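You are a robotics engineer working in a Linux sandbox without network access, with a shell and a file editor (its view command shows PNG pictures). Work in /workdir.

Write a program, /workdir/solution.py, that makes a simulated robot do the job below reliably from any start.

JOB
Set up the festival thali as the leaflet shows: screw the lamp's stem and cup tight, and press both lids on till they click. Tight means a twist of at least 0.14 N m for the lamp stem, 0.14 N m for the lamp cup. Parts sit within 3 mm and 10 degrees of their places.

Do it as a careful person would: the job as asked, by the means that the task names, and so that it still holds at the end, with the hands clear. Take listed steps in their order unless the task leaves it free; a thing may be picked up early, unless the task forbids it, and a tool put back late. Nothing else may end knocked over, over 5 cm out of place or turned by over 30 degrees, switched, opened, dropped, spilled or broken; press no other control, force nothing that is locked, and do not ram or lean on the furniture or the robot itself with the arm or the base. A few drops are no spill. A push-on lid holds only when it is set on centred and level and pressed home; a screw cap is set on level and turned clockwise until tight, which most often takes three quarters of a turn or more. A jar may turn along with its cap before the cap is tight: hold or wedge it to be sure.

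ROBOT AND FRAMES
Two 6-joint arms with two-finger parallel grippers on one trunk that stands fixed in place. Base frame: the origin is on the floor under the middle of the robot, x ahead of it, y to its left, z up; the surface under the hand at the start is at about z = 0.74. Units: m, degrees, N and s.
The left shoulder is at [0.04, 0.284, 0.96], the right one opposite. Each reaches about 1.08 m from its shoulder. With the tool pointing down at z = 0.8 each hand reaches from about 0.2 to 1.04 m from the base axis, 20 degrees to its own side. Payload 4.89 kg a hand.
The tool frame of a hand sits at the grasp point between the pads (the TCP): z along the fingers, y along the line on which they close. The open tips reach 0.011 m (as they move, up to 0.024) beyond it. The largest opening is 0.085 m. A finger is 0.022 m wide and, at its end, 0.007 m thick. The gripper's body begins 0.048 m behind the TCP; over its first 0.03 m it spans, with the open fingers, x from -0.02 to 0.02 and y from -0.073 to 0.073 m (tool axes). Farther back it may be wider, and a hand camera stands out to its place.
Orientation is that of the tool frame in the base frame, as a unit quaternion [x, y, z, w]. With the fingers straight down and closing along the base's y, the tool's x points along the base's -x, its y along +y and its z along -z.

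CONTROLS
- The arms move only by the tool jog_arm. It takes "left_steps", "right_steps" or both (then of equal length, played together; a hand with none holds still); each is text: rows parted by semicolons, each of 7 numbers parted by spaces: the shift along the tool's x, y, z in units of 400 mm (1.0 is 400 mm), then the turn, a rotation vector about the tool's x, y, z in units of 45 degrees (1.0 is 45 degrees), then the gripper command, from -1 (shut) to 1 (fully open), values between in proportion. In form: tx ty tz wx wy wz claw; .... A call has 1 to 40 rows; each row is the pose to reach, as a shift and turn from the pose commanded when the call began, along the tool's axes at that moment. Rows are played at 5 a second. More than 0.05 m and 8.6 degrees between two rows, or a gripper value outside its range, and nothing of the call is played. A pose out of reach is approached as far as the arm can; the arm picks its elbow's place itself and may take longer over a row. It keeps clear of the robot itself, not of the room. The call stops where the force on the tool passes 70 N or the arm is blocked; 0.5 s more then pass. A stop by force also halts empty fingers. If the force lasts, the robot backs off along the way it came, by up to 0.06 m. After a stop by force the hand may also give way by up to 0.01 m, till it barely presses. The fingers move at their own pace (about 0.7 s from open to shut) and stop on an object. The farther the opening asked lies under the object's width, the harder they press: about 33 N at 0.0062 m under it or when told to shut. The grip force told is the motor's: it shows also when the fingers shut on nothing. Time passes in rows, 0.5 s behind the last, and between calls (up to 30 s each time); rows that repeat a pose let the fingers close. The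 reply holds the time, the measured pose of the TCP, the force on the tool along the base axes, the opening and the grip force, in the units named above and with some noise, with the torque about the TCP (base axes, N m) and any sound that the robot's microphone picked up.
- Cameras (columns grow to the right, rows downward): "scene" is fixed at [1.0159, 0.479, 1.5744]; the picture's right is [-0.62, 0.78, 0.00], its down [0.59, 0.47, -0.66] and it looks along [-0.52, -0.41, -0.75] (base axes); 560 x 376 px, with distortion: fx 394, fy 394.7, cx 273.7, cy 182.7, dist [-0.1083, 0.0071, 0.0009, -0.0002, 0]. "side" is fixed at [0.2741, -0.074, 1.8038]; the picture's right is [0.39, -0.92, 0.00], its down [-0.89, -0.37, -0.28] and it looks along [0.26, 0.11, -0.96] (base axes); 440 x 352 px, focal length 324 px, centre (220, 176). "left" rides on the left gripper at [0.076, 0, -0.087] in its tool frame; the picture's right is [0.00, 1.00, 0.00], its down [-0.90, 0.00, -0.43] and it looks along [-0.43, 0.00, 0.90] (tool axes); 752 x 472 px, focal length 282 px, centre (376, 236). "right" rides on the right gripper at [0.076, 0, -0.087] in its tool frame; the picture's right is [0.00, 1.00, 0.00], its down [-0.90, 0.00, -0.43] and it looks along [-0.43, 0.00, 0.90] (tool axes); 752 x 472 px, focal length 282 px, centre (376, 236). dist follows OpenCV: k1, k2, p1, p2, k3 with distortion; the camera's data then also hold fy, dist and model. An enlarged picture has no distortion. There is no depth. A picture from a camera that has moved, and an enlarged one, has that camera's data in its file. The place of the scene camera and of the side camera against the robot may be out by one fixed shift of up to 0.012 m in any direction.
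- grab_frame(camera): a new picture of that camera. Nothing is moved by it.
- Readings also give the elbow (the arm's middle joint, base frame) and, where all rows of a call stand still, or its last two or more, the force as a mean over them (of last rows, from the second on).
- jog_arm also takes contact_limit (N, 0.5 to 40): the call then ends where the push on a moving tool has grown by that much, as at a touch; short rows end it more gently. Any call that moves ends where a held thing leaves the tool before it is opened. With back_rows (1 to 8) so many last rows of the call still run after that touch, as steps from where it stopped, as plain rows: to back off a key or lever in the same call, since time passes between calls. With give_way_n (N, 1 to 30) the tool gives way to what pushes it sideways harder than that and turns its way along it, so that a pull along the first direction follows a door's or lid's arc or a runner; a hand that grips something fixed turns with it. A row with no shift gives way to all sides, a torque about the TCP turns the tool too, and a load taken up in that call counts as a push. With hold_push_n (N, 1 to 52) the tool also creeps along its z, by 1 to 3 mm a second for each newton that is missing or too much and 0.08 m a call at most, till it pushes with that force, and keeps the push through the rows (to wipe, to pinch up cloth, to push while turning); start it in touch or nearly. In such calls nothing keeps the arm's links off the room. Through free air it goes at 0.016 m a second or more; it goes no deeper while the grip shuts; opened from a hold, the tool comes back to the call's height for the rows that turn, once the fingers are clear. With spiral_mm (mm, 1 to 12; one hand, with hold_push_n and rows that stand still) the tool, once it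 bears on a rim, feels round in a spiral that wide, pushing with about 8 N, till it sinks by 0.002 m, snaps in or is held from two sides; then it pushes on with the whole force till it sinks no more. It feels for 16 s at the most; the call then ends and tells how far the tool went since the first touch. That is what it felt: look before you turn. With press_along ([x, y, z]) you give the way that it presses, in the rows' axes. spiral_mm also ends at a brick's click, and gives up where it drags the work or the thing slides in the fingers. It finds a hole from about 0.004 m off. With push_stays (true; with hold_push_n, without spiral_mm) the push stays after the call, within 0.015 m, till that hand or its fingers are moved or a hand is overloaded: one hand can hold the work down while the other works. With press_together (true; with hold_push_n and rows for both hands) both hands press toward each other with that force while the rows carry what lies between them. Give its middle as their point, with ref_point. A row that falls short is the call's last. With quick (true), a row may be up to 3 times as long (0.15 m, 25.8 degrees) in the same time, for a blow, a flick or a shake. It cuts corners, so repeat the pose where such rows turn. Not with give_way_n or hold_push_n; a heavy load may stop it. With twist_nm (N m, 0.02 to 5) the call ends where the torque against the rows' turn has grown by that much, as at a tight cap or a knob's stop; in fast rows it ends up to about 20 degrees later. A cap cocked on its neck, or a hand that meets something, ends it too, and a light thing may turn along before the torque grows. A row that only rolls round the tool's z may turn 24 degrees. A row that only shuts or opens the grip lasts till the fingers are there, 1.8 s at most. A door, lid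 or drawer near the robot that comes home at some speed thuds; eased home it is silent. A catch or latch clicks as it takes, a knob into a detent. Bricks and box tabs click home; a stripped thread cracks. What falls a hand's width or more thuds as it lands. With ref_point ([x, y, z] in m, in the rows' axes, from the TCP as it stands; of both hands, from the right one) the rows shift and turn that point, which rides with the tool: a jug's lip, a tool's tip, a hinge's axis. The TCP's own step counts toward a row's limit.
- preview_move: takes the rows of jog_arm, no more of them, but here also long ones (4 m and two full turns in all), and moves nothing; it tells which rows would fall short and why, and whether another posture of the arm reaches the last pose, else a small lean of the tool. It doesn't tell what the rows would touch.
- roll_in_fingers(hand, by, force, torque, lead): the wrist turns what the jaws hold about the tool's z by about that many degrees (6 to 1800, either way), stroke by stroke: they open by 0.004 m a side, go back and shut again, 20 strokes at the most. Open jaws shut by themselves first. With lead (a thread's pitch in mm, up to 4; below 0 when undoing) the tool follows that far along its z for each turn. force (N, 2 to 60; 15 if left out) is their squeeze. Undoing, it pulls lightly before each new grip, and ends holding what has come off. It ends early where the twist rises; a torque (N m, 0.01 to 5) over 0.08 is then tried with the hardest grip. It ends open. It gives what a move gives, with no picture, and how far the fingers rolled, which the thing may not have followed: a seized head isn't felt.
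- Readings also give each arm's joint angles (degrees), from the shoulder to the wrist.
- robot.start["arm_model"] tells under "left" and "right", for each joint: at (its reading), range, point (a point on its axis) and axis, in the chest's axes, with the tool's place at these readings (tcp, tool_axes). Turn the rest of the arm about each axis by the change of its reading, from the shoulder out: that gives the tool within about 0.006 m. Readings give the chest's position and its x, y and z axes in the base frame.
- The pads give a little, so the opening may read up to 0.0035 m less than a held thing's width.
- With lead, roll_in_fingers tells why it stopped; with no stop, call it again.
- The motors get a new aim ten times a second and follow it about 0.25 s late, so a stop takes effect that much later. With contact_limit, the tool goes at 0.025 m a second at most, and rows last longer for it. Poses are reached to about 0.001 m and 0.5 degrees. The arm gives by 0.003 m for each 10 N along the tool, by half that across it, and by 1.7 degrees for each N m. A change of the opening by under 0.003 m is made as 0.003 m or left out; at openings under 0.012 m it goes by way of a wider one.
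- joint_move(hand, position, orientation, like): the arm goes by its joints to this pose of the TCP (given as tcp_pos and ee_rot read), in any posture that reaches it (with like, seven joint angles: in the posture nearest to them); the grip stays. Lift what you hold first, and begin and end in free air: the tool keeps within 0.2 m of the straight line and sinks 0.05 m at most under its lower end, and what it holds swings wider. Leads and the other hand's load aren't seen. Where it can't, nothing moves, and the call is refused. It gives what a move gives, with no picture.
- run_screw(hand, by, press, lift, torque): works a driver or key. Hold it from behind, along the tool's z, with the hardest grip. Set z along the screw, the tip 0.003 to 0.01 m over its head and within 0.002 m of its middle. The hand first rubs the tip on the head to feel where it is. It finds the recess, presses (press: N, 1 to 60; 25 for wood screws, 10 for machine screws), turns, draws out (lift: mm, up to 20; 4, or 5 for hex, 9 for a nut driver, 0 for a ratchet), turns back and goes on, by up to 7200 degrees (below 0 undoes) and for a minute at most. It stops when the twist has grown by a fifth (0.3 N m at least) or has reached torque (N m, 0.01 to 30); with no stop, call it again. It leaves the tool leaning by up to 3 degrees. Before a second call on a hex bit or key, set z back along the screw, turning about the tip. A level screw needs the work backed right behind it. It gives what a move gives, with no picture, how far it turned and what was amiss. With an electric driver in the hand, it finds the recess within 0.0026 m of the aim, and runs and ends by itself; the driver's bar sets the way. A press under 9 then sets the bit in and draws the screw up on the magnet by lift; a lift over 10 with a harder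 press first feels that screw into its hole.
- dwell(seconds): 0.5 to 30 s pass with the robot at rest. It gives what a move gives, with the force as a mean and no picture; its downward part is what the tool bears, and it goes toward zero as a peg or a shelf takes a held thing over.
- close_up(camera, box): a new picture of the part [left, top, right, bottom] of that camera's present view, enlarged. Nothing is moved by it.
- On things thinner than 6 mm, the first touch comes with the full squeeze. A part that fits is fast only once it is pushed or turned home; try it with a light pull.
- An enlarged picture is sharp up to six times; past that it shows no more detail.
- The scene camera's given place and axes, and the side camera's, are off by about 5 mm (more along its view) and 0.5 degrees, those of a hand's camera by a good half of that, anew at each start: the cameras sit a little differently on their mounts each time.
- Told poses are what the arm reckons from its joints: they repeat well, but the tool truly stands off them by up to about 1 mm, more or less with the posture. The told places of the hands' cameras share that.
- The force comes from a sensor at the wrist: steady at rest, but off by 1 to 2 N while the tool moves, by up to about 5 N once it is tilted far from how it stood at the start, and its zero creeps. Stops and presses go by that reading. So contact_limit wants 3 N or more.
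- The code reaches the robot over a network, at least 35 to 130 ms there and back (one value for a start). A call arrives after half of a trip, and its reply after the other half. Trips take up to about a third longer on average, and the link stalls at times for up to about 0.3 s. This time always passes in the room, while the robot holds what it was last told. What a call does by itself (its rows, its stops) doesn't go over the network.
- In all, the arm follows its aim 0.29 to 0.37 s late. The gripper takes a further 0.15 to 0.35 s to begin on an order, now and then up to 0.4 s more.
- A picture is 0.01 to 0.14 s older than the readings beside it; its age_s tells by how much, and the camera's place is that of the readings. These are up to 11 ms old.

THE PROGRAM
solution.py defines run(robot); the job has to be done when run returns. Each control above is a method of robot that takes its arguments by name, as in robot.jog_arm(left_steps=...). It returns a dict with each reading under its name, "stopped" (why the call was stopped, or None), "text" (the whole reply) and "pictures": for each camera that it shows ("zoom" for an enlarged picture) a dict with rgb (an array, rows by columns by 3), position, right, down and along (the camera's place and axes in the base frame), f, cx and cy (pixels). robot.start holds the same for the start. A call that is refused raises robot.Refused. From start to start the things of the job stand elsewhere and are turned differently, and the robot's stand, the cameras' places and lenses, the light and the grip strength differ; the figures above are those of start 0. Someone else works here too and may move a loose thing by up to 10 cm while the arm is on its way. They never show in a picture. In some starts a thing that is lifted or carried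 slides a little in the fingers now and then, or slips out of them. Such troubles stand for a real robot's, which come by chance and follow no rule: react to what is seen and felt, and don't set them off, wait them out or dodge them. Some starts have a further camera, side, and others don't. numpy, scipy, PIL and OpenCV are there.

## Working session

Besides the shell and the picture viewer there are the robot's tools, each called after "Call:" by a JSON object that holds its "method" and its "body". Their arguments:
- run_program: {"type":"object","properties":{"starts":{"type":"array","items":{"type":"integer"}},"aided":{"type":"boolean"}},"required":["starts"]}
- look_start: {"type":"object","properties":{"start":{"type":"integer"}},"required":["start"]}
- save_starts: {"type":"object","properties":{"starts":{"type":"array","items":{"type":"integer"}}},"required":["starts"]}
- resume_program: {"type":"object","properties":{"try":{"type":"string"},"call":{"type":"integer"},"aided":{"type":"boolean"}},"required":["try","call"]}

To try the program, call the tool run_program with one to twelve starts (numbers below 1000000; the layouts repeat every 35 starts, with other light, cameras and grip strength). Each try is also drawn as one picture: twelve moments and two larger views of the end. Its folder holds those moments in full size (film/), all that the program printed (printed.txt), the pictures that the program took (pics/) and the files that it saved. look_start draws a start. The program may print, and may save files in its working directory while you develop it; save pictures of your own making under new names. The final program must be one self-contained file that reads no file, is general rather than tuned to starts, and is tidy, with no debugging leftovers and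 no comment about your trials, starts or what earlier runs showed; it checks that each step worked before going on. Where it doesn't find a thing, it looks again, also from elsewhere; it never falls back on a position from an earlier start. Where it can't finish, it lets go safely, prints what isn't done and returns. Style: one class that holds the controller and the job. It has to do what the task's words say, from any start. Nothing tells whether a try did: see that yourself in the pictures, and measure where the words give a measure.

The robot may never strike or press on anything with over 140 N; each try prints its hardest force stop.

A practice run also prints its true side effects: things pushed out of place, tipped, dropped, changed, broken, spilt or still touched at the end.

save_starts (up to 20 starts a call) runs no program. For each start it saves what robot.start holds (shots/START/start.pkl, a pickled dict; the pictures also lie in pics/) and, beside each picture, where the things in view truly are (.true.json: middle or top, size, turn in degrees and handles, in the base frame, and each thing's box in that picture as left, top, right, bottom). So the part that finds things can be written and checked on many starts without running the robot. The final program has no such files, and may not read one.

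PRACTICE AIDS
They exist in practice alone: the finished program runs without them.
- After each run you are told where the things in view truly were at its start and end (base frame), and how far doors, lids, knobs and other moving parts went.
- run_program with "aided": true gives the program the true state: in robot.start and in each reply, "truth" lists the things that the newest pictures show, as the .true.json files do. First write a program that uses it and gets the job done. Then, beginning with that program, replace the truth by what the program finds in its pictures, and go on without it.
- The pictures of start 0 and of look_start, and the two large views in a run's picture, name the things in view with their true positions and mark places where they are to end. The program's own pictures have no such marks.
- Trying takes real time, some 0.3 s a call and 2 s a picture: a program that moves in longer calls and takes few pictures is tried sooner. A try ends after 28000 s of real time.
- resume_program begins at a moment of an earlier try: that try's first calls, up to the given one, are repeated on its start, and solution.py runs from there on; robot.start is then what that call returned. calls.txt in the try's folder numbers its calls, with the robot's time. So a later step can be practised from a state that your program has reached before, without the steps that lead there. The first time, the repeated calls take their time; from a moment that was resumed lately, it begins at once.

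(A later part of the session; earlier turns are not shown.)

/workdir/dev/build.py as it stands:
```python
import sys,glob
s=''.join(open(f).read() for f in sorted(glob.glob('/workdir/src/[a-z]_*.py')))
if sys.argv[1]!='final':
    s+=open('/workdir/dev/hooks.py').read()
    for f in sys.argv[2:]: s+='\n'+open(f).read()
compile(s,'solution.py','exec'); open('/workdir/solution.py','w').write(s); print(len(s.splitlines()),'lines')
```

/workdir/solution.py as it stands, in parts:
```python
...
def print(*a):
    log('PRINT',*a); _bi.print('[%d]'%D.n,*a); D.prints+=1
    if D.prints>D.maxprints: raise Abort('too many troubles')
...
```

```bash
cd /workdir && cat dev/hooks.py | head -80; ls runs/028_start35; head -c 1500 runs/028_start35/printed.txt
```

```text
# ===================== DEV HOOKS =====================
import time as _time, pickle as _pickle, traceback as _tb, builtins as _bi
np.set_printoptions(precision=1,suppress=True,linewidth=200)
TN={'stem':'lamp stem','cup':'lamp cup','bowl':'sweet bowl','rice pot':'rice pot','powder pot':'powder pot','laddoo':'laddoo sweet','rice lid':'rice pot lid','powder lid':'powder pot lid','bell':'hand bell','urn':'copper urn','tea light':'tea light','crown':'leaf crown','coconut':'model coconut'}
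D=SimpleNamespace(truth={},n=0,views=0,T=None,f=None,t0=0,maxcalls=1500,maxprints=8,prints=0)
class Abort(Exception): pass
def log(*a):
    if D.f is None: D.f=open('log.txt','w')
    _bi.print('%4d %4.0f %4.0f'%(D.n,D.T.readings['clock'] if D.T else 0,_time.process_time()-D.t0),*a,file=D.f,flush=True)
def print(*a):
    log('PRINT',*a); _bi.print('[%d]'%D.n,*a); D.prints+=1
    if D.prints>D.maxprints: raise Abort('too many troubles')
class Spy:
    def __init__(s,r): s.r=r; s.start=r.start; s.Refused=r.Refused
    def __getattr__(s,k):
        f=getattr(s.r,k)
        def g(**kw):
            if D.n>D.maxcalls: raise Abort('too many calls')
            D.n+=1; o=f(**kw)
            for t in o.get('truth') or []: D.truth[t['name']]=t
            if k=='jog_arm':
                h=D.T.hand; opt={a:b for a,b in kw.items() if 'steps' not in a}; tail=o['text'].split('chest axes')[1].split('\n',1)[1:]
                if opt or o['stopped'] or tail: log('    jog',opt,np.array(o[h+'_tcp_pos'])*1e3,'F',o[h+'_wrist_force'],'w',o[h+'_gripper_width'],o[h+'_finger_force'],'|',(o['stopped'] or '')[:90],'|',tail[0][:200].replace('\n',' / ') if tail else '')
            return o
        return g
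def _err(n,pose):
    t=D.truth.get(TN[n]); m=apply(pose,shape_of(n).middle)
    return '%s tilt %.0f'%(m*1e3,tilt_of(pose))+(' err %s true tilt %d'%((m-t['centre'])*1e3,t['tilt']) if t else '')
def _wrapf(name,show):
    f=globals()[name]
    def g(*a,**k):
        r=f(*a,**k); show(r,a,k); return r
    globals()[name]=g
def _nm(sh): return [n for n in JOB if shape_of(n) is sh][0]
def _sight(tag):
    def show(r,a,k):
        n=_nm(a[1]); log('   ',tag,n,'v%d'%D.views,'e%.2f p%.2f ev%.2f'%(r.edges,r.paint,r.evidence),'sure' if r.sure else 'UNSURE',len(r.free),_err(n,r.pose))
    return show
_wrapf('recognise',_sight('rec')); _wrapf('follow',_sight('fol'))
_wrapf('fit_plate',lambda r,a,k:log('    plate',r[0][:3,3]*1e3,'yaw %.2f tilt %.2f s%.2f'%(bearing(r[0][:3,0]),tilt_of(r[0]),r[1])))
_wrapf('solve_mount',lambda r,a,k:log('    mount',r[0][:3,3]*1e3,Rotation.from_matrix(r[0][:3,:3]).as_rotvec(degrees=True).round(2).tolist(),r[1][:3,3]*1e3,'%.5f'%r[2],D.truth.get('thali plate',{}).get('centre')))
_wrapf('fit_outline',lambda r,a,k:log('    outline',r[0][:3,3]*1e3,'%.1f s%.2f'%(bearing(r[0][:3,0]),r[1]),[(D.truth[n]['centre'],D.truth[n]['yaw']) for n in('green project board','thali leaflet') if n in D.truth]))
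def _wrapm(name,after=None,quiet=False):
    f=getattr(Thali,name)
    def g(s,*a,**k):
        if not quiet: log(name,s.hand,*[x for x in a if isinstance(x,(str,tuple))])
        r=f(s,*a,**k)
        if after: after(s,r,a)
        return r
    g.__name__=name; setattr(Thali,name,g)
for _n in 'install survey inspect confirm audit set_aside put_down_here seat press screw let_go_safely search_plate find_plate calibrate'.split(): _wrapm(_n)
def _look(s,v,a):
    D.views+=1
    d=dict(vars(v)); d['rgb']=cv2.imencode('.jpg',np.uint8(v.rgb)[...,::-1],[1,97,cv2.IMWRITE_JPEG_SAMPLING_FACTOR,cv2.IMWRITE_JPEG_SAMPLING_FACTOR_444])[1]; d['inside']=None
    d.update(truth=dict(D.truth),call=D.n,hand=s.hand,plate=s.plate,board=s.board,easel=s.easel,loose=dict(s.loose),seated=dict(s.seated),load=s.load and (s.load.name,s.load.pose))
    with open('views.pkl','ab') as f: _pickle.dump(d,f)
_wrapm('look',_look,True)
_wrapm('plan_grip',lambda s,r,a:log('  grip',None if r is None else 'lean %.0f slope %.2f w %.1f open %.0f twist %.0f phi %.0f rest %s'%(angle_between(r[1][:3,2],-UP),r[1][2,1],r[0].width*1e3,r[2]*1e3,posture(s.arm,r[1]).twist,angle_between(r[0].tool[:3,2],-UP),None if r[0].rest is None else round(angle_between(r[0].rest[:,2],UP)))),True)
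_wrapm('close',lambda s,r,a:log('  closed',s.read('gripper_width'),s.read('finger_force'),'for %.1f'%(a[1]*1e3)),True)
_wrapm('sight_load',lambda s,r,a:log('  held',s.load.pose[:3,3]*1e3,'lean %.1f bias %.1f'%(angle_between(s.load.pose[:3,2],-UP),s.load.bias*1e3)),True)
_wrapm('lower',lambda s,r,a:log('  lowered',(s.tool()-a[0])[:3,3]*1e3,r),True)
_wrapm('torque',lambda s,r,a:log('  torque %.3f twist %.0f'%(r,s.twist())),True)
_wrapm('confirm',lambda s,r,a:log('  SEATED',a[0],(inverse(s.home(a[0]))@s.plate@s.seated[a[0]])[:3,3]*1e3,'tilt %.1f'%tilt_of(s.seated[a[0]])),True)
def _dump(s,r=None,a=None):
    with open('states.pkl','ab') as f: _pickle.dump((D.n,{k:v for k,v in vars(s).items() if k not in('robot','readings','troubles')}),f)
for _n in 'confirm prepare take_upright inspect locate'.split(): _wrapm(_n,_dump,True)
def run(robot):
    D.t0=_time.process_time(); spy=Spy(robot)
    if 'RESUME' in globals():
        real=spy.start; spy.start=_pickle.load(open('/workdir/shots/0/start.pkl','rb')); D.T=Thali(spy); D.T.readings=real
        with open('/workdir/runs/%s/states.pkl'%RESUME[0],'rb') as f:
            while True:
                try: n,s=_pickle.load(f)
                except EOFError: break
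                if n<=RESUME[1]: vars(D.T).update(s)
        D.n=RESUME[1]
    else: D.T=Thali(spy)
    try: main(D.T)
calls.txt
film
film.png
log.txt
pics
printed.txt
solution.py
states.pkl
views.pkl
[678] The thali is set up.
```

```bash
cd /workdir && cat src/e_plan.py
```

```text
@lru_cache(maxsize=None)
def hand_cloud(millimetres):
    """Points all over the hand at this opening."""
    cloud = []
    for low, high in hand_boxes(millimetres * MM):
        spacing = 0.006 if high[2] > -0.04 else 0.016
        grid = np.array(list(product(*(np.linspace(a, b, int((b - a) / spacing) + 2) for a, b in zip(low, high)))))
        cloud.append(grid[(np.isclose(grid, low) | np.isclose(grid, high)).any(axis=1)])
    return np.vstack(cloud)


def hand_points(*openings):
    return np.vstack([hand_cloud(round(opening / MM)) for opening in openings])


def grip_at(shape, tips, axes):
    """The grip whose fingertips close on this point, in the part's frame. It is firm if the pads bear
    well inside their edges and the rest of the fingers stays clear."""
    x, y, z = ((np.vstack([shape.wires[:, :3], shape.skin[:, :3]]) - tips) @ axes).T
    passed = (abs(x) < 0.011) & (z < 0)
    pads, core = passed & (z > -0.0375), (abs(x) < 0.008) & (z < -0.0025) & (z > -0.03)
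    if not core.any():
        return SimpleNamespace(firm=False)
    width, middle = np.ptp(y[pads]), (y[pads].min() + y[pads].max()) / 2
    reach = tip_reach(width)
    firm = np.ptp(y[passed]) - np.ptp(y[core]) < 0.0007 and z[abs(x) < 0.022].min() > -0.043 - reach
    return SimpleNamespace(tool=pose_of(tips + axes @ (0, middle, -reach), axes), width=width, firm=firm)


def facings(shape):
    """Turns of the hand about the part's axis that differ; the crown is held along a leaf."""
    return [turn(UP, angle) for angle in ((90, 270) if shape.leaves else (0,))]


@lru_cache(maxsize=None)
def mounting_grips(name):
    """The grips along the part's axis, with their costs."""
    shape, grips = shape_of(name), []
    for facing, higher in product(facings(shape), (0, 1.5)):
        grip = grip_at(shape, (JOB[name].tips + higher) * MM * UP, facing @ DOWN)
        grip.rest, grip.cost = None, 0.4 * higher
        grips.append(grip)
    return grips


@lru_cache(maxsize=None)
def shifting_grips(name):
    """All firm grips, with their costs and the attitude in which each can set the part down: upright
    if the hand can lean that far, else on its side."""
    shape, grips = shape_of(name), []
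    tilts = ((0, 0), (10, 1.2), (20, 2.5), (side_tilt(shape), 6))
    for facing, lean in product(facings(shape), range(-160, 161, 10)):
        axes = facing @ turn((0, 1, 0), lean) @ DOWN
        for height, depth, aside in product(np.arange(0.003, shape.height, 0.003), (3, 6, 9), (-4, 0, 4)):
            grip = grip_at(shape, height * UP + axes @ (aside * MM, 0, depth * MM), axes)
            for tilt, penalty in tilts if grip.firm else ():
                grip.rest = turn(axes[:, 1], -np.sign(lean) * tilt)
                hand = apply(grip.tool, hand_points(grip.width, grip.width + 0.012))
                clear = (hand @ grip.rest[2]).min() > (shape.cloud @ grip.rest[2]).min() + 0.003
                if clear and abs(abs(lean) - tilt) <= MOST_LEAN:
                    grip.cost = penalty + ((abs(lean) - tilt) / 50) ** 2 + 0.1 * (9 - depth) + 0.06 * abs(aside)
                    grip.cost += 25 * abs(height - shape.middle[2]) + 0.5 * (grip.width < 0.012)
                    grips.append(grip)
                    break
    return grips


def side_tilt(shape):
    """The tilt at which the part lies on its side: on the longest line that bridges its flank."""
    hull = cv2.convexHull(np.float32(shape.outline))[:, 0]
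    bridges = [(length(step), abs(bearing(step))) for step in np.roll(hull, -1, axis=0) - hull if step[1] > 0]
    return max(bridge for bridge in bridges if 60 < bridge[1] < 120)[1]


def spins(shape):
    """The turns about its axis that leave the part as it is."""
    return np.array([pose_of(axes=turn(UP, angle)) for angle in range(0, 360, 72 if shape.leaves else 15)])


def view_pose(mount, point, yaw, elevation, distance, above=5):
    """The tool pose whose camera sees the point from this side, so many degrees above its middle."""
    sight = turn(UP, yaw) @ turn((0, 1, 0), elevation) @ (1, 0, 0)
    pitch = angle_between(mount[:3, 2], UP) + elevation - above - 90
    axes = turn(UP, yaw) @ turn((0, 1, 0), pitch) @ DOWN
    return pose_of(point - distance * sight - axes @ mount[:3, 3], axes)


# ------------------------------------------------------------------------------------ the arms

SIDES, OTHER = {"left": 1, "right": -1}, {"left": "right", "right": "left"}
FULL_OPENING, MOST_LEAN, MOST_TWIST, LINK_RADIUS = 0.085, 62, 168, 0.062
BALL = unit(np.array([way for way in product((-1, 0, 1), repeat=3) if any(way)], float))


def tool_of(readings, hand):
    return pose_of(readings[f"{hand}_tcp_pos"], Rotation.from_quat(readings[f"{hand}_ee_rot"]).as_matrix())


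def camera_of(picture):
    axes = np.column_stack([picture["right"], picture["down"], picture["along"]])
    return pose_of(picture["position"], Rotation.from_matrix(axes).as_matrix())


def arm_of(start, hand):
    """The measures of an arm and the state that goes with it."""
    model, wide = start["arm_model"][hand], start["pictures"][hand]
    chest = pose_of(start["chest position"], np.transpose(start["chest axes"]))
    base, _, _, elbow, wrist, bend, _, tcp = apply(chest, [*model["point"], model["tcp"]])
    _, across, _, _, _, bend_axis, roll_axis = model["axis"] @ chest[:3, :3].T
    return SimpleNamespace(
        base=base, upper=length(np.cross(elbow - base, across)), fore=length(wrist - elbow),
        aside=(bend - base) @ across, link=abs((tcp - bend) @ bend_axis), hand=abs((tcp - bend) @ roll_axis),
        mount=inverse(tool_of(start, hand)) @ camera_of(wide), fault=np.eye(4), board_colour=None,
        f=wide["f"], size=np.array(wide["rgb"].shape[1::-1]), opening=FULL_OPENING)


def posture(arm, tool):
    """How the arm stands for a tool pose: whether it reaches it with ease, the twist of its last joint,
    and points all over its forearm and wrist."""
    roll = tool[:3, 3] - arm.hand * tool[:3, 2]
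    out = max(length((roll - arm.base)[:2]), 0.2)
    across = heading(bearing(roll - arm.base) - np.degrees(np.arcsin(arm.aside / out)) + 90)
    link = np.cross(tool[:3, 2], across)
    twist = np.degrees(np.arctan2(link @ tool[:3, 1], -link @ tool[:3, 0]))
    bend = roll - arm.link * unit(link)
    wrist = bend - arm.aside * across
    span = length(wrist - arm.base)
    cosine = np.clip((arm.upper ** 2 + span ** 2 - arm.fore ** 2) / (2 * arm.upper * span), -1, 1)
    way = unit(wrist - arm.base)
    elbow = arm.base + arm.upper * (cosine * way + np.sqrt(1 - cosine ** 2) * np.cross(way, across))
    middles = np.vstack([np.linspace(elbow, wrist, 8)[2:], np.linspace(wrist, bend, 3)[1:], roll])
    easy = out > 0.2 and 0.17 < span < arm.upper + arm.fore - 0.012 and length(link) > 0.4
    return SimpleNamespace(easy=easy and abs(twist) < MOST_TWIST + 3, twist=twist,
                           links=(middles[:, None] + LINK_RADIUS * BALL).reshape(-1, 3))


def reaches(arm, spot):
    """Whether the arm can work at a spot from straight above."""
    return posture(arm, pose_of(spot + 0.14 * UP, turn(UP, bearing(spot - arm.base)) @ DOWN)).easy


def way_between(arm, start, goal, pace, vias=()):
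    """Poses up to the goal, at most a pace apart. The wrist takes the way round that its range allows."""
    lean = Rotation.from_matrix(swing(start[:3, 2], goal[:3, 2]))
    roll = bearing((lean.as_matrix() @ start[:3, :3]).T @ goal[:3, 0])
    twist = posture(arm, goal).twist - posture(arm, start).twist
    roll = twist + nearest_zero(roll - twist, 360)
    corners = np.array([start[:3, 3], *vias, goal[:3, 3]])
    along = np.cumsum([0, *np.linalg.norm(np.diff(corners, axis=0), axis=1) + 1e-9])
    count = int(max(along[-1] / pace, (np.degrees(lean.magnitude()) + abs(roll)) / 7.5)) + 1
    shares = np.arange(1, count + 1)[:, None] / count
    places = np.hstack([np.interp(shares * along[-1], along, column) for column in corners.T])
    axes = (Rotation.from_rotvec(shares * lean.as_rotvec()).as_matrix() @ start[:3, :3]
            @ Rotation.from_rotvec(shares * roll * UP, degrees=True).as_matrix())
    return [pose_of(*pair) for pair in zip(places, axes)]


def overlap(arm, relief, tool, points):
    """By how much the tool would have to rise for its points and the arm to clear the relief."""
    stand = posture(arm, tool)
    points = np.vstack([apply(tool, points), stand.links])
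    return float(np.max(relief(points) - points[:, 2])) if stand.easy else np.inf


def heights_needed(arm, relief, poses, points):
    """For each pose of a way, the height at which the tool clears the relief. An arm that begins in
    an awkward posture may leave it."""
    for number, pose in enumerate(poses):
        height = pose[2, 3] + overlap(arm, relief, pose, points)
        yield height if height < CEILING or number > 2 else poses[0][2, 3] + 0.03


def stretches(poses):
    return np.linalg.norm(np.diff(np.array(poses)[:, :3, 3], axis=0), axis=1)


def at_least(pose, height):
    return shifted(pose, max(0, height - pose[2, 3]) * UP)
```

```bash
cd /workdir && for d in runs/028_*; do echo $d; awk '/install .* laddoo/{p=1} /SEATED laddoo/{p=0} p' $d/log.txt | grep -E "closed|jog" | sed -e 's/.* w \([0-9.]*\) \([0-9.]*\) .*/\2/' -e 's/.*closed/closed/' | tr '\n' ' ' | cut -c1-260; echo; done
```

```text
runs/028_start35
0.0 closed 0.0357 2.5 for 35.4 2.8 3.1 2.6 2.6 3.0 2.8 3.0 2.4 2.0 

runs/028_start53
0.1 closed 0.0356 5.7 for 35.4 5.4 5.9 5.6 6.2 6.0 5.6 5.4 5.9 

runs/028_start55
0.0 closed 0.0352 3.3 for 35.4 2.9 3.6 3.3 3.7 3.2 3.5 3.4 3.0 3.3 3.8 

runs/028_start57
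0.2 closed 0.0355 4.6 for 35.4 3.8 4.4 4.7 4.0 4.2 

runs/028_start58
0.0 closed 0.0356 3.8 for 35.4 3.7 3.6 3.8 3.8 3.9 

runs/028_start59
0.1 closed 0.0352 4.2 for 35.4 3.4 3.5 4.2 3.7 3.7 3.3 

runs/028_start60
0.1 closed 0.0351 3.2 for 35.4 3.1 3.3 3.2 2.9 2.7 3.3 3.0 

runs/028_start61
0.2 closed 0.0352 3.8 for 35.4 3.3 3.0 3.5 3.9 3.7 3.5 3.0 

runs/028_start64
0.2 closed 0.0352 4.5 for 35.4 4.5 4.6 4.7 5.0 4.5 

runs/028_start65
0.1 closed 0.0356 3.0 for 35.4 3.1 3.3 2.7 2.8 2.8 3.0 3.0 

runs/028_start68
0.1 closed 0.0351 3.0 for 35.4 3.1 3.2 3.2 2.9 3.5 2.6 

runs/028_start91
0.0 closed 0.0351 3.5 for 35.4 3.6 3.4 3.9 3.1 3.3 3.7 3.5 3.1 3.5 
```

```bash
cd /workdir && python3 dev/build.py final && tail -5 solution.py && grep -n -i -E "truth|open\(|pickle|start ?[0-9]|trial|debug" solution.py; cp solution.py dev/final_v1.py; python3 -c "
import sys; sys.path.insert(0,'/workdir'); import solution; print('ok')"
```

```text
1929 lines
    return [below, *carriers(below, seated)] if below in seated else []


def run(robot):
    Thali(robot).run()
ok
```

Call:
{"method": "run_program", "body": {"starts": [105,107,108,111,114,115,117,118,122,129,133,139], "aided": false}}

```text
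start 105: the program ran to its end; ended at 1419 s after 671 calls; force stops 0; side effects: none; picture: runs/029_start105/film.png
truly, at the start (base frame, m): tea light middle [0.742, -0.258, 0.755], turned -157.0 degrees; powder pot middle [0.633, -0.287, 0.765], turned 175.0 degrees; rice pot middle [0.754, 0.301, 0.76], turned -98.0 degrees; copper urn middle [0.535, -0.165, 0.778], turned 98.0 degrees; leaf crown middle [0.474, 0.308, 0.771], turned 98.0 degrees; model coconut middle [0.628, -0.165, 0.775], turned -180.0 degrees; hand bell middle [0.634, -0.403, 0.782], turned 101.0 degrees; sweet bowl middle [0.431, 0.207, 0.76], turned -94.0 degrees; laddoo sweet middle [0.43, -0.374, 0.767], turned -54.0 degrees; lamp stem middle [0.57, 0.452, 0.755], turned 69.0 degrees; lamp cup middle [0.67, 0.217, 0.758], turned -85.0 degrees; powder pot lid middle [0.635, 0.289, 0.762], turned -102.0 degrees; rice pot lid middle [0.733, -0.187, 0.762], turned 54.0 degrees; thali plate middle [0.585, 0.02, 0.757], turned -90.0 degrees; green project board middle [0.575, 0.02, 0.744], turned -90.0 degrees; thali leaflet middle [0.896, 0.034, 0.873], turned -88.0 degrees
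truly, at the end (base frame, m): tea light middle [0.497, 0.02, 0.826], turned -127.0 degrees; powder pot middle [0.54, 0.095, 0.77], turned -155.0 degrees; rice pot middle [0.541, -0.054, 0.77], turned -122.0 degrees; copper urn middle [0.67, 0.02, 0.783], turned 99.0 degrees; leaf crown middle [0.672, 0.023, 0.826], turned 54.0 degrees; model coconut middle [0.67, 0.021, 0.841], turned -144.0 degrees; hand bell middle [0.626, 0.095, 0.792], turned 47.0 degrees; sweet bowl middle [0.627, -0.055, 0.765], turned -128.0 degrees; laddoo sweet middle [0.628, -0.054, 0.777], turned -35.0 degrees; lamp stem middle [0.498, 0.02, 0.784], turned 108.0 degrees; lamp cup middle [0.498, 0.02, 0.816], turned -113.0 degrees; powder pot lid middle [0.54, 0.095, 0.793], turned -128.0 degrees; rice pot lid middle [0.541, -0.054, 0.793], turned 74.0 degrees
The thali is set up.

start 107: the program ran to its end; ended at 1466 s after 723 calls; force stops 0; side effects: none; picture: runs/029_start107/film.png
truly, at the start (base frame, m): tea light middle [0.377, -0.43, 0.748], turned -114.0 degrees; powder pot middle [0.528, -0.265, 0.765], turned -123.0 degrees; rice pot middle [0.35, 0.414, 0.761], turned -99.0 degrees; copper urn middle [0.707, -0.248, 0.773], turned -100.0 degrees; leaf crown middle [0.343, 0.344, 0.762], turned -94.0 degrees; model coconut middle [0.541, -0.187, 0.775], turned -116.0 degrees; hand bell middle [0.61, -0.353, 0.787], turned 79.0 degrees; sweet bowl middle [0.441, 0.226, 0.76], turned 63.0 degrees; laddoo sweet middle [0.43, -0.305, 0.767], turned 139.0 degrees; lamp stem middle [0.447, 0.296, 0.764], turned -171.0 degrees; lamp cup middle [0.525, 0.305, 0.758], turned -90.0 degrees; powder pot lid middle [0.636, 0.335, 0.762], turned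 -93.0 degrees; rice pot lid middle [0.638, -0.157, 0.762], turned -4.0 degrees; thali plate middle [0.535, 0.02, 0.757], turned -90.0 degrees; green project board middle [0.525, 0.02, 0.744], turned -90.0 degrees; thali leaflet middle [0.868, 0.052, 0.873], turned -91.0 degrees
truly, at the end (base frame, m): tea light middle [0.449, 0.02, 0.826], turned -74.0 degrees; powder pot middle [0.492, 0.095, 0.77], turned -102.0 degrees; rice pot middle [0.491, -0.054, 0.77], turned -173.0 degrees; copper urn middle [0.62, 0.02, 0.783], turned -103.0 degrees; leaf crown middle [0.62, 0.016, 0.826], turned -90.0 degrees; model coconut middle [0.62, 0.019, 0.841], turned -81.0 degrees; hand bell middle [0.578, 0.094, 0.792], turned 118.0 degrees; sweet bowl middle [0.577, -0.054, 0.765], turned 37.0 degrees; laddoo sweet middle [0.578, -0.054, 0.777], turned 164.0 degrees; lamp stem middle [0.448, 0.02, 0.784], turned 17.0 degrees; lamp cup middle [0.448, 0.02, 0.816], turned -120.0 degrees; powder pot lid middle [0.492, 0.095, 0.793], turned -123.0 degrees; rice pot lid middle [0.491, -0.054, 0.793], turned 24.0 degrees
The thali is set up.

start 108: the program ran to its end; ended at 1423 s after 701 calls; force stops 0; side effects: none; picture: runs/029_start108/film.png
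truly, at the start (base frame, m): tea light middle [0.455, -0.238, 0.754], turned 138.0 degrees; powder pot middle [0.587, -0.248, 0.765], turned -7.0 degrees; rice pot middle [0.603, 0.478, 0.763], turned -9.0 degrees; copper urn middle [0.526, -0.371, 0.769], turned 28.0 degrees; leaf crown middle [0.5, 0.441, 0.771], turned 60.0 degrees; model coconut middle [0.831, -0.267, 0.757], turned 89.0 degrees; hand bell middle [0.707, -0.396, 0.778], turned -3.0 degrees; sweet bowl middle [0.625, 0.27, 0.76], turned -90.0 degrees; laddoo sweet middle [0.66, -0.164, 0.767], turned 162.0 degrees; lamp stem middle [0.697, 0.282, 0.764], turned -31.0 degrees; lamp cup middle [0.712, 0.379, 0.758], turned 118.0 degrees; powder pot lid middle [0.722, 0.458, 0.762], turned -42.0 degrees; rice pot lid middle [0.451, -0.095, 0.758], turned 84.0 degrees; thali plate middle [0.635, 0.07, 0.757], turned -90.0 degrees; green project board middle [0.625, 0.07, 0.744], turned -90.0 degrees
truly, at the end (base frame, m): tea light middle [0.548, 0.07, 0.826], turned 163.0 degrees; powder pot middle [0.591, 0.145, 0.77], turned 29.0 degrees; rice pot middle [0.59, -0.005, 0.77], turned -125.0 degrees; copper urn middle [0.72, 0.07, 0.783], turned 56.0 degrees; leaf crown middle [0.721, 0.072, 0.826], turned 54.0 degrees; model coconut middle [0.719, 0.07, 0.841], turned -135.0 degrees; hand bell middle [0.677, 0.145, 0.792], turned 28.0 degrees; sweet bowl middle [0.677, -0.004, 0.765], turned -117.0 degrees; laddoo sweet middle [0.676, -0.004, 0.777], turned -168.0 degrees; lamp stem middle [0.547, 0.07, 0.784], turned 150.0 degrees; lamp cup middle [0.547, 0.07, 0.816], turned 108.0 degrees; powder pot lid middle [0.591, 0.145, 0.793], turned -62.0 degrees; rice pot lid middle [0.59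, -0.005, 0.793], turned 114.0 degrees
The thali is set up.

start 111: the program ran to its end; ended at 1507 s after 717 calls; force stops 0; side effects: none; picture: runs/029_start111/film.png
truly, at the start (base frame, m): tea light middle [0.518, -0.159, 0.757], turned 148.0 degrees; powder pot middle [0.645, -0.394, 0.756], turned 94.0 degrees; rice pot middle [0.498, 0.155, 0.761], turned 105.0 degrees; copper urn middle [0.627, -0.147, 0.778], turned 47.0 degrees; leaf crown middle [0.74, 0.355, 0.771], turned 45.0 degrees; model coconut middle [0.779, -0.281, 0.775], turned 169.0 degrees; hand bell middle [0.71, -0.122, 0.787], turned 118.0 degrees; sweet bowl middle [0.649, 0.332, 0.76], turned -7.0 degrees; laddoo sweet middle [0.705, -0.265, 0.767], turned 102.0 degrees; lamp stem middle [0.824, 0.426, 0.764], turned 48.0 degrees; lamp cup middle [0.553, 0.268, 0.758], turned -108.0 degrees; powder pot lid middle [0.525, 0.472, 0.759], turned 101.0 degrees; rice pot lid middle [0.878, -0.178, 0.753], turned 89.0 degrees; thali plate middle [0.685, 0.07, 0.757], turned -90.0 degrees; green project board middle [0.675, 0.07, 0.744], turned -90.0 degrees; thali leaflet middle [0.993, 0.093, 0.873], turned -93.0 degrees
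truly, at the end (base frame, m): tea light middle [0.595, 0.068, 0.826], turned 177.0 degrees; powder pot middle [0.639, 0.143, 0.77], turned 135.0 degrees; rice pot middle [0.639, -0.006, 0.77], turned 79.0 degrees; copper urn middle [0.769, 0.069, 0.783], turned 46.0 degrees; leaf crown middle [0.77, 0.072, 0.826], turned 56.0 degrees; model coconut middle [0.768, 0.07, 0.841], turned -153.0 degrees; hand bell middle [0.725, 0.144, 0.792], turned 146.0 degrees; sweet bowl middle [0.725, -0.006, 0.765], turned -44.0 degrees; laddoo sweet middle [0.726, -0.006, 0.777], turned 116.0 degrees; lamp stem middle [0.596, 0.068, 0.784], turned 41.0 degrees; lamp cup middle [0.596, 0.068, 0.816], turned -116.0 degrees; powder pot lid middle [0.639, 0.143, 0.793], turned 161.0 degrees; rice pot lid middle [0.639, -0.006, 0.793], turned 113.0 degrees
bowl: it slipped out of the fingers
The thali is set up.

start 114: the program ran to its end; ended at 1562 s after 752 calls; force stops 0; side effects: none; picture: runs/029_start114/film.png
truly, at the start (base frame, m): tea light middle [0.674, -0.445, 0.753], turned -25.0 degrees; powder pot middle [0.509, -0.303, 0.765], turned 66.0 degrees; rice pot middle [0.774, 0.223, 0.765], turned -55.0 degrees; copper urn middle [0.536, -0.396, 0.778], turned -42.0 degrees; leaf crown middle [0.73, 0.34, 0.771], turned 118.0 degrees; model coconut middle [0.552, -0.236, 0.775], turned -25.0 degrees; hand bell middle [0.623, -0.224, 0.787], turned -4.0 degrees; sweet bowl middle [0.47, 0.366, 0.76], turned -97.0 degrees; laddoo sweet middle [0.835, -0.32, 0.758], turned -90.0 degrees; lamp stem middle [0.539, 0.393, 0.755], turned -159.0 degrees; lamp cup middle [0.598, 0.177, 0.758], turned -177.0 degrees; powder pot lid middle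 [0.533, 0.281, 0.762], turned 8.0 degrees; rice pot lid middle [0.529, -0.51, 0.753], turned 167.0 degrees; thali plate middle [0.635, -0.03, 0.757], turned -90.0 degrees; green project board middle [0.625, -0.03, 0.744], turned -90.0 degrees; thali leaflet middle [0.946, -0.033, 0.873], turned -95.0 degrees
truly, at the end (base frame, m): tea light middle [0.547, -0.029, 0.826], turned -83.0 degrees; powder pot middle [0.591, 0.045, 0.77], turned 80.0 degrees; rice pot middle [0.59, -0.104, 0.77], turned -94.0 degrees; copper urn middle [0.72, -0.03, 0.783], turned -45.0 degrees; leaf crown middle [0.719, -0.029, 0.826], turned 124.0 degrees; model coconut middle [0.721, -0.031, 0.841], turned 8.0 degrees; hand bell middle [0.677, 0.044, 0.792], turned 17.0 degrees; sweet bowl middle [0.676, -0.105, 0.765], turned -125.0 degrees; laddoo sweet middle [0.677, -0.105, 0.777], turned -169.0 degrees; lamp stem middle [0.547, -0.029, 0.784], turned -49.0 degrees; lamp cup middle [0.547, -0.029, 0.816], turned -159.0 degrees; powder pot lid middle [0.591, 0.045, 0.793], turned -17.0 degrees; rice pot lid middle [0.59, -0.104, 0.793], turned -167.0 degrees
cup: it has moved
The thali is set up.

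start 115: the program ran to its end; ended at 1358 s after 694 calls; force stops 0; side effects: none; picture: runs/029_start115/film.png
truly, at the start (base frame, m): tea light middle [0.402, -0.077, 0.753], turned 91.0 degrees; powder pot middle [0.589, -0.183, 0.765], turned -139.0 degrees; rice pot middle [0.576, 0.517, 0.756], turned -163.0 degrees; copper urn middle [0.705, -0.24, 0.778], turned -65.0 degrees; leaf crown middle [0.749, 0.329, 0.765], turned 168.0 degrees; model coconut middle [0.425, -0.365, 0.775], turned -114.0 degrees; hand bell middle [0.435, -0.273, 0.787], turned 163.0 degrees; sweet bowl middle [0.647, 0.35, 0.76], turned 106.0 degrees; laddoo sweet middle [0.524, -0.445, 0.758], turned -123.0 degrees; lamp stem middle [0.578, 0.237, 0.764], turned -157.0 degrees; lamp cup middle [0.449, 0.297, 0.758], turned 155.0 degrees; powder pot lid middle [0.728, 0.246, 0.762], turned 173.0 degrees; rice pot lid middle [0.673, -0.387, 0.76], turned -51.0 degrees; thali plate middle [0.585, 0.02, 0.757], turned -90.0 degrees; green project board middle [0.575, 0.02, 0.744], turned -90.0 degrees; thali leaflet middle [0.908, -0.034, 0.873], turned -74.0 degrees
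truly, at the end (base frame, m): tea light middle [0.496, 0.02, 0.826], turned 125.0 degrees; powder pot middle [0.54, 0.095, 0.77], turned -108.0 degrees; rice pot middle [0.54, -0.054, 0.77], turned 165.0 degrees; copper urn middle [0.669, 0.02, 0.783], turned -5.0 degrees; leaf crown middle [0.667, 0.022, 0.826], turned 126.0 degrees; model coconut middle [0.669, 0.02, 0.841], turned -80.0 degrees; hand bell middle [0.626, 0.095, 0.792], turned -158.0 degrees; sweet bowl middle [0.626, -0.055, 0.765], turned 82.0 degrees; laddoo sweet middle [0.625, -0.055, 0.777], turned -102.0 degrees; lamp stem middle [0.497, 0.02, 0.784], turned 174.0 degrees; lamp cup middle [0.497, 0.02, 0.816], turned 138.0 degrees; powder pot lid middle [0.54, 0.095, 0.793], turned 143.0 degrees; rice pot lid middle [0.54, -0.054, 0.793], turned 60.0 degrees
The thali is set up.

start 117: the program ran to its end; ended at 1489 s after 749 calls; force stops 0; side effects: none; picture: runs/029_start117/film.png
truly, at the start (base frame, m): tea light middle [0.568, -0.238, 0.757], turned 114.0 degrees; powder pot middle [0.803, -0.218, 0.765], turned -147.0 degrees; rice pot middle [0.664, 0.376, 0.765], turned 176.0 degrees; copper urn middle [0.677, -0.148, 0.778], turned -171.0 degrees; leaf crown middle [0.497, 0.502, 0.763], turned 115.0 degrees; model coconut middle [0.712, -0.356, 0.766], turned -27.0 degrees; hand bell middle [0.495, -0.073, 0.782], turned -37.0 degrees; sweet bowl middle [0.707, 0.515, 0.76], turned 136.0 degrees; laddoo sweet middle [0.754, -0.111, 0.767], turned 64.0 degrees; lamp stem middle [0.593, 0.395, 0.764], turned 141.0 degrees; lamp cup middle [0.578, 0.587, 0.75], turned -83.0 degrees; powder pot lid middle [0.574, 0.308, 0.762], turned -164.0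 degrees; rice pot lid middle [0.648, -0.077, 0.762], turned 107.0 degrees; thali plate middle [0.685, 0.12, 0.757], turned -90.0 degrees; green project board middle [0.675, 0.12, 0.744], turned -90.0 degrees
truly, at the end (base frame, m): tea light middle [0.598, 0.121, 0.826], turned 150.0 degrees; powder pot middle [0.641, 0.195, 0.77], turned -114.0 degrees; rice pot middle [0.64, 0.046, 0.77], turned 166.0 degrees; copper urn middle [0.77, 0.121, 0.783], turned -116.0 degrees; leaf crown middle [0.769, 0.122, 0.826], turned 126.0 degrees; model coconut middle [0.77, 0.12, 0.841], turned -28.0 degrees; hand bell middle [0.727, 0.195, 0.792], turned -48.0 degrees; sweet bowl middle [0.726, 0.046, 0.765], turned 121.0 degrees; laddoo sweet middle [0.726, 0.046, 0.777], turned 83.0 degrees; lamp stem middle [0.598, 0.12, 0.784], turned 147.0 degrees; lamp cup middle [0.598, 0.12, 0.816], turned -92.0 degrees; powder pot lid middle [0.641, 0.195, 0.793], turned 174.0 degrees; rice pot lid middle [0.64, 0.046, 0.793], turned 158.0 degrees
The thali is set up.

start 118: the program ran to its end; ended at 1460 s after 730 calls; force stops 0; side effects: none; picture: runs/029_start118/film.png
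truly, at the start (base frame, m): tea light middle [0.661, -0.395, 0.753], turned -40.0 degrees; powder pot middle [0.735, -0.158, 0.765], turned -101.0 degrees; rice pot middle [0.855, 0.209, 0.765], turned 12.0 degrees; copper urn middle [0.844, -0.375, 0.778], turned 28.0 degrees; leaf crown middle [0.882, 0.29, 0.771], turned -29.0 degrees; model coconut middle [0.926, -0.165, 0.757], turned 96.0 degrees; hand bell middle [0.626, -0.299, 0.787], turned 14.0 degrees; sweet bowl middle [0.63, 0.371, 0.76], turned -72.0 degrees; laddoo sweet middle [0.75, -0.467, 0.758], turned -109.0 degrees; lamp stem middle [0.842, 0.385, 0.764], turned 147.0 degrees; lamp cup middle [0.777, 0.229, 0.758], turned 45.0 degrees; powder pot lid middle [0.708, 0.407, 0.762], turned 142.0 degrees; rice pot lid middle [0.709, -0.294, 0.762], turned -147.0 degrees; thali plate middle [0.735, 0.02, 0.757], turned -90.0 degrees; green project board middle [0.725, 0.02, 0.744], turned -90.0 degrees
truly, at the end (base frame, m): tea light middle [0.647, 0.02, 0.826], turned -105.0 degrees; powder pot middle [0.69, 0.095, 0.77], turned -112.0 degrees; rice pot middle [0.689, -0.054, 0.77], turned -32.0 degrees; copper urn middle [0.818, 0.019, 0.783], turned 28.0 degrees; leaf crown middle [0.821, 0.018, 0.826], turned -18.0 degrees; model coconut middle [0.819, 0.019, 0.841], turned 151.0 degrees; hand bell middle [0.777, 0.094, 0.792], turned 34.0 degrees; sweet bowl middle [0.775, -0.056, 0.765], turned -98.0 degrees; laddoo sweet middle [0.776, -0.055, 0.777], turned -59.0 degrees; lamp stem middle [0.647, 0.02, 0.784], turned 77.0 degrees; lamp cup middle [0.647, 0.02, 0.816], turned 21.0 degrees; powder pot lid middle [0.69, 0.095, 0.793], turned 125.0 degrees; rice pot lid middle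 [0.689, -0.054, 0.793], turned -122.0 degrees
laddoo: it slipped out of the fingers
The thali is set up.

start 122: the program ran to its end; ended at 1481 s after 732 calls; force stops 0; side effects: none; picture: runs/029_start122/film.png
truly, at the start (base frame, m): tea light middle [0.524, -0.294, 0.757], turned -76.0 degrees; powder pot middle [0.572, -0.388, 0.756], turned -65.0 degrees; rice pot middle [0.849, 0.363, 0.761], turned -89.0 degrees; copper urn middle [0.659, -0.141, 0.778], turned 120.0 degrees; leaf crown middle [0.782, 0.271, 0.771], turned -17.0 degrees; model coconut middle [0.706, -0.313, 0.775], turned -13.0 degrees; hand bell middle [0.79, -0.32, 0.787], turned 45.0 degrees; sweet bowl middle [0.66, 0.312, 0.76], turned -108.0 degrees; laddoo sweet middle [0.627, -0.285, 0.767], turned 163.0 degrees; lamp stem middle [0.582, 0.315, 0.764], turned -139.0 degrees; lamp cup middle [0.609, 0.529, 0.75], turned 10.0 degrees; powder pot lid middle [0.52, 0.483, 0.758], turned 52.0 degrees; rice pot lid middle [0.784, -0.149, 0.762], turned -42.0 degrees; thali plate middle [0.685, 0.07, 0.757], turned -90.0 degrees; green project board middle [0.675, 0.07, 0.744], turned -90.0 degrees; thali leaflet middle [0.994, 0.127, 0.873], turned -91.0 degrees
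truly, at the end (base frame, m): tea light middle [0.594, 0.072, 0.826], turned -42.0 degrees; powder pot middle [0.638, 0.146, 0.77], turned -23.0 degrees; rice pot middle [0.636, -0.002, 0.77], turned -139.0 degrees; copper urn middle [0.767, 0.069, 0.783], turned 175.0 degrees; leaf crown middle [0.769, 0.068, 0.826], turned -18.0 degrees; model coconut middle [0.766, 0.069, 0.841], turned 24.0 degrees; hand bell middle [0.725, 0.145, 0.792], turned 79.0 degrees; sweet bowl middle [0.722, -0.004, 0.765], turned -171.0 degrees; laddoo sweet middle [0.721, -0.003, 0.777], turned -170.0 degrees; lamp stem middle [0.594, 0.073, 0.784], turned 1.0 degrees; lamp cup middle [0.594, 0.073, 0.816], turned -6.0 degrees; powder pot lid middle [0.638, 0.146, 0.793], turned 108.0 degrees; rice pot lid middle [0.636, -0.002, 0.793], turned -17.0 degrees
bowl: it has moved
rice pot: there is no clear way
rice pot: there is no clear way
The thali is set up.

start 129: the program ran to its end; ended at 1338 s after 667 calls; force stops 0; side effects: none; picture: runs/029_start129/film.png
truly, at the start (base frame, m): tea light middle [0.438, -0.121, 0.757], turned 19.0 degrees; powder pot middle [0.399, -0.257, 0.761], turned 59.0 degrees; rice pot middle [0.462, 0.331, 0.765], turned 175.0 degrees; copper urn middle [0.7, -0.236, 0.778], turned 167.0 degrees; leaf crown middle [0.691, 0.338, 0.771], turned -104.0 degrees; model coconut middle [0.549, -0.055, 0.775], turned 94.0 degrees; hand bell middle [0.609, -0.123, 0.787], turned 81.0 degrees; sweet bowl middle [0.402, 0.574, 0.751], turned 113.0 degrees; laddoo sweet middle [0.514, -0.172, 0.767], turned 100.0 degrees; lamp stem middle [0.484, 0.543, 0.755], turned -164.0 degrees; lamp cup middle [0.636, 0.511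, 0.758], turned -114.0 degrees; powder pot lid middle [0.538, 0.355, 0.762], turned 139.0 degrees; rice pot lid middle [0.706, -0.109, 0.762], turned -151.0 degrees; thali plate middle [0.585, 0.12, 0.757], turned -90.0 degrees; green project board middle [0.575, 0.12, 0.744], turned -90.0 degrees; thali leaflet middle [0.911, 0.17, 0.873], turned -83.0 degrees
truly, at the end (base frame, m): tea light middle [0.498, 0.121, 0.826], turned 63.0 degrees; powder pot middle [0.541, 0.195, 0.77], turned 103.0 degrees; rice pot middle [0.54, 0.045, 0.77], turned 149.0 degrees; copper urn middle [0.67, 0.119, 0.783], turned -133.0 degrees; leaf crown middle [0.669, 0.117, 0.826], turned -90.0 degrees; model coconut middle [0.669, 0.12, 0.841], turned 133.0 degrees; hand bell middle [0.627, 0.194, 0.792], turned 112.0 degrees; sweet bowl middle [0.627, 0.045, 0.765], turned 87.0 degrees; laddoo sweet middle [0.626, 0.044, 0.777], turned 131.0 degrees; lamp stem middle [0.498, 0.12, 0.784], turned -148.0 degrees; lamp cup middle [0.498, 0.12, 0.816], turned -127.0 degrees; powder pot lid middle [0.541, 0.195, 0.793], turned 123.0 degrees; rice pot lid middle [0.54, 0.045, 0.793], turned -124.0 degrees
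The thali is set up.

start 133: the program ran to its end; ended at 1524 s after 757 calls; force stops 0; side effects: none; picture: runs/029_start133/film.png
truly, at the start (base frame, m): tea light middle [0.395, -0.11, 0.748], turned -117.0 degrees; powder pot middle [0.676, -0.391, 0.756], turned 99.0 degrees; rice pot middle [0.679, 0.283, 0.765], turned -40.0 degrees; copper urn middle [0.813, -0.195, 0.769], turned -85.0 degrees; leaf crown middle [0.758, 0.403, 0.761], turned -67.0 degrees; model coconut middle [0.686, -0.275, 0.775], turned -176.0 degrees; hand bell middle [0.391, -0.188, 0.782], turned -90.0 degrees; sweet bowl middle [0.409, 0.421, 0.759], turned -83.0 degrees; laddoo sweet middle [0.452, -0.257, 0.767], turned 163.0 degrees; lamp stem middle [0.595, 0.31, 0.764], turned 72.0 degrees; lamp cup middle [0.403, 0.264, 0.754], turned -167.0 degrees; powder pot lid middle [0.654, 0.408, 0.762], turned 146.0 degrees; rice pot lid middle [0.609, -0.387, 0.753], turned 1.0 degrees; thali plate middle [0.585, 0.07, 0.757], turned -90.0 degrees; green project board middle [0.575, 0.07, 0.744], turned -90.0 degrees; thali leaflet middle [0.882, 0.096, 0.873], turned -94.0 degrees
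truly, at the end (base frame, m): tea light middle [0.499, 0.072, 0.826], turned -74.0 degrees; powder pot middle [0.542, 0.146, 0.77], turned 144.0 degrees; rice pot middle [0.541, -0.003, 0.77], turned -68.0 degrees; copper urn middle [0.671, 0.07, 0.783], turned -129.0 degrees; leaf crown middle [0.671, 0.067, 0.826], turned -91.0 degrees; model coconut middle [0.671, 0.07, 0.841], turned -137.0 degrees; hand bell middle [0.628, 0.146, 0.792], turned -59.0 degrees; sweet bowl middle [0.626, -0.004, 0.765], turned -71.0 degrees; laddoo sweet middle [0.626, -0.003, 0.777], turned -170.0 degrees; lamp stem middle [0.498, 0.072, 0.784], turned 106.0 degrees; lamp cup middle [0.498, 0.072, 0.816], turned -179.0 degrees; powder pot lid middle [0.542, 0.146, 0.793], turned 128.0 degrees; rice pot lid middle [0.541, -0.003, 0.793], turned 42.0 degrees
rice lid: it has moved
The thali is set up.

start 139: the program crashed; ended at 750 s after 393 calls; force stops 0; side effects: none; picture: runs/029_start139/film.png
truly, at the start (base frame, m): tea light middle [0.559, -0.076, 0.757], turned -96.0 degrees; powder pot middle [0.401, -0.25, 0.761], turned -104.0 degrees; rice pot middle [0.68, 0.356, 0.765], turned 171.0 degrees; copper urn middle [0.657, -0.151, 0.778], turned 43.0 degrees; leaf crown middle [0.484, 0.581, 0.762], turned 34.0 degrees; model coconut middle [0.557, -0.211, 0.775], turned -87.0 degrees; hand bell middle [0.491, -0.343, 0.753], turned -47.0 degrees; sweet bowl middle [0.637, 0.571, 0.751], turned 179.0 degrees; laddoo sweet middle [0.478, -0.19, 0.767], turned -52.0 degrees; lamp stem middle [0.571, 0.299, 0.764], turned 1.0 degrees; lamp cup middle [0.731, 0.44, 0.758], turned 51.0 degrees; powder pot lid middle [0.405, 0.438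, 0.759], turned -148.0 degrees; rice pot lid middle [0.641, -0.274, 0.762], turned 168.0 degrees; thali plate middle [0.585, 0.12, 0.757], turned -90.0 degrees; green project board middle [0.575, 0.12, 0.744], turned -90.0 degrees; thali leaflet middle [0.879, 0.068, 0.873], turned -97.0 degrees
truly, at the end (base frame, m): tea light middle [0.559, -0.076, 0.757], turned -96.0 degrees; powder pot middle [0.401, -0.25, 0.761], turned -104.0 degrees; rice pot middle [0.621, 0.228, 0.775], turned 159.0 degrees; copper urn middle [0.657, -0.151, 0.778], turned 43.0 degrees; leaf crown middle [0.484, 0.581, 0.762], turned 34.0 degrees; model coconut middle [0.557, -0.211, 0.775], turned -87.0 degrees; hand bell middle [0.491, -0.343, 0.753], turned -47.0 degrees; sweet bowl middle [0.628, 0.046, 0.765], turned 163.0 degrees; laddoo sweet middle [0.478, -0.19, 0.767], turned -52.0 degrees; lamp stem middle [0.499, 0.121, 0.784], turned -156.0 degrees; lamp cup middle [0.499, 0.121, 0.816], turned 51.0 degrees; powder pot lid middle [0.404, 0.438, 0.759], turned -148.0 degrees; rice pot lid middle [0.641, -0.274, 0.762], turned 168.0 degrees; green project board middle [0.575, 0.12, 0.744], turned -90.0 degrees; thali plate middle [0.585, 0.121, 0.757], turned -90.0 degrees
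rice pot: stopped in row 5 (left hand): the force on the tool changed by as much as was asked; the commanded pose now lies on the row's line, as far along as the tool got
setting down: stopped in row 5 (left hand): the force on the tool changed by as much as was asked; the commanded pose now lies on the row's line, as far along as the tool got
Traceback (most recent call last):
  File "solution.py", line 1929, in run
    Thali(robot).run()
    ~~~~~~~~~~~~~~~~^^
  File "solution.py", line 1113, in run
    self.persist(self.advance)
    ~~~~~~~~~~~~^^^^^^^^^^^^^^
  File "solution.py", line 1125, in persist
    return step(*arguments)
  File "solution.py", line 1136, in advance
    self.install(self.undone()[0])
    ~~~~~~~~~~~~^^^^^^^^^^^^^^^^^^
  File "solution.py", line 1159, in install
    self.locate(name)
    ~~~~~~~~~~~^^^^^^
  File "solution.py", line 1513, in locate
    self.search_closely(name, spots)
    ~~~~~~~~~~~~~~~~~~~^^^^^^^^^^^^^
  File "solution.py", line 1502, in search_closely
    self.adopt(name, [seen] * self.is_credible(name, seen))
                     ~~~~~~~^~~~~~~~~~~~~~~~~~~~~~~~~~~~~~
TypeError: can't multiply sequence by non-int of type 'numpy.bool'
```

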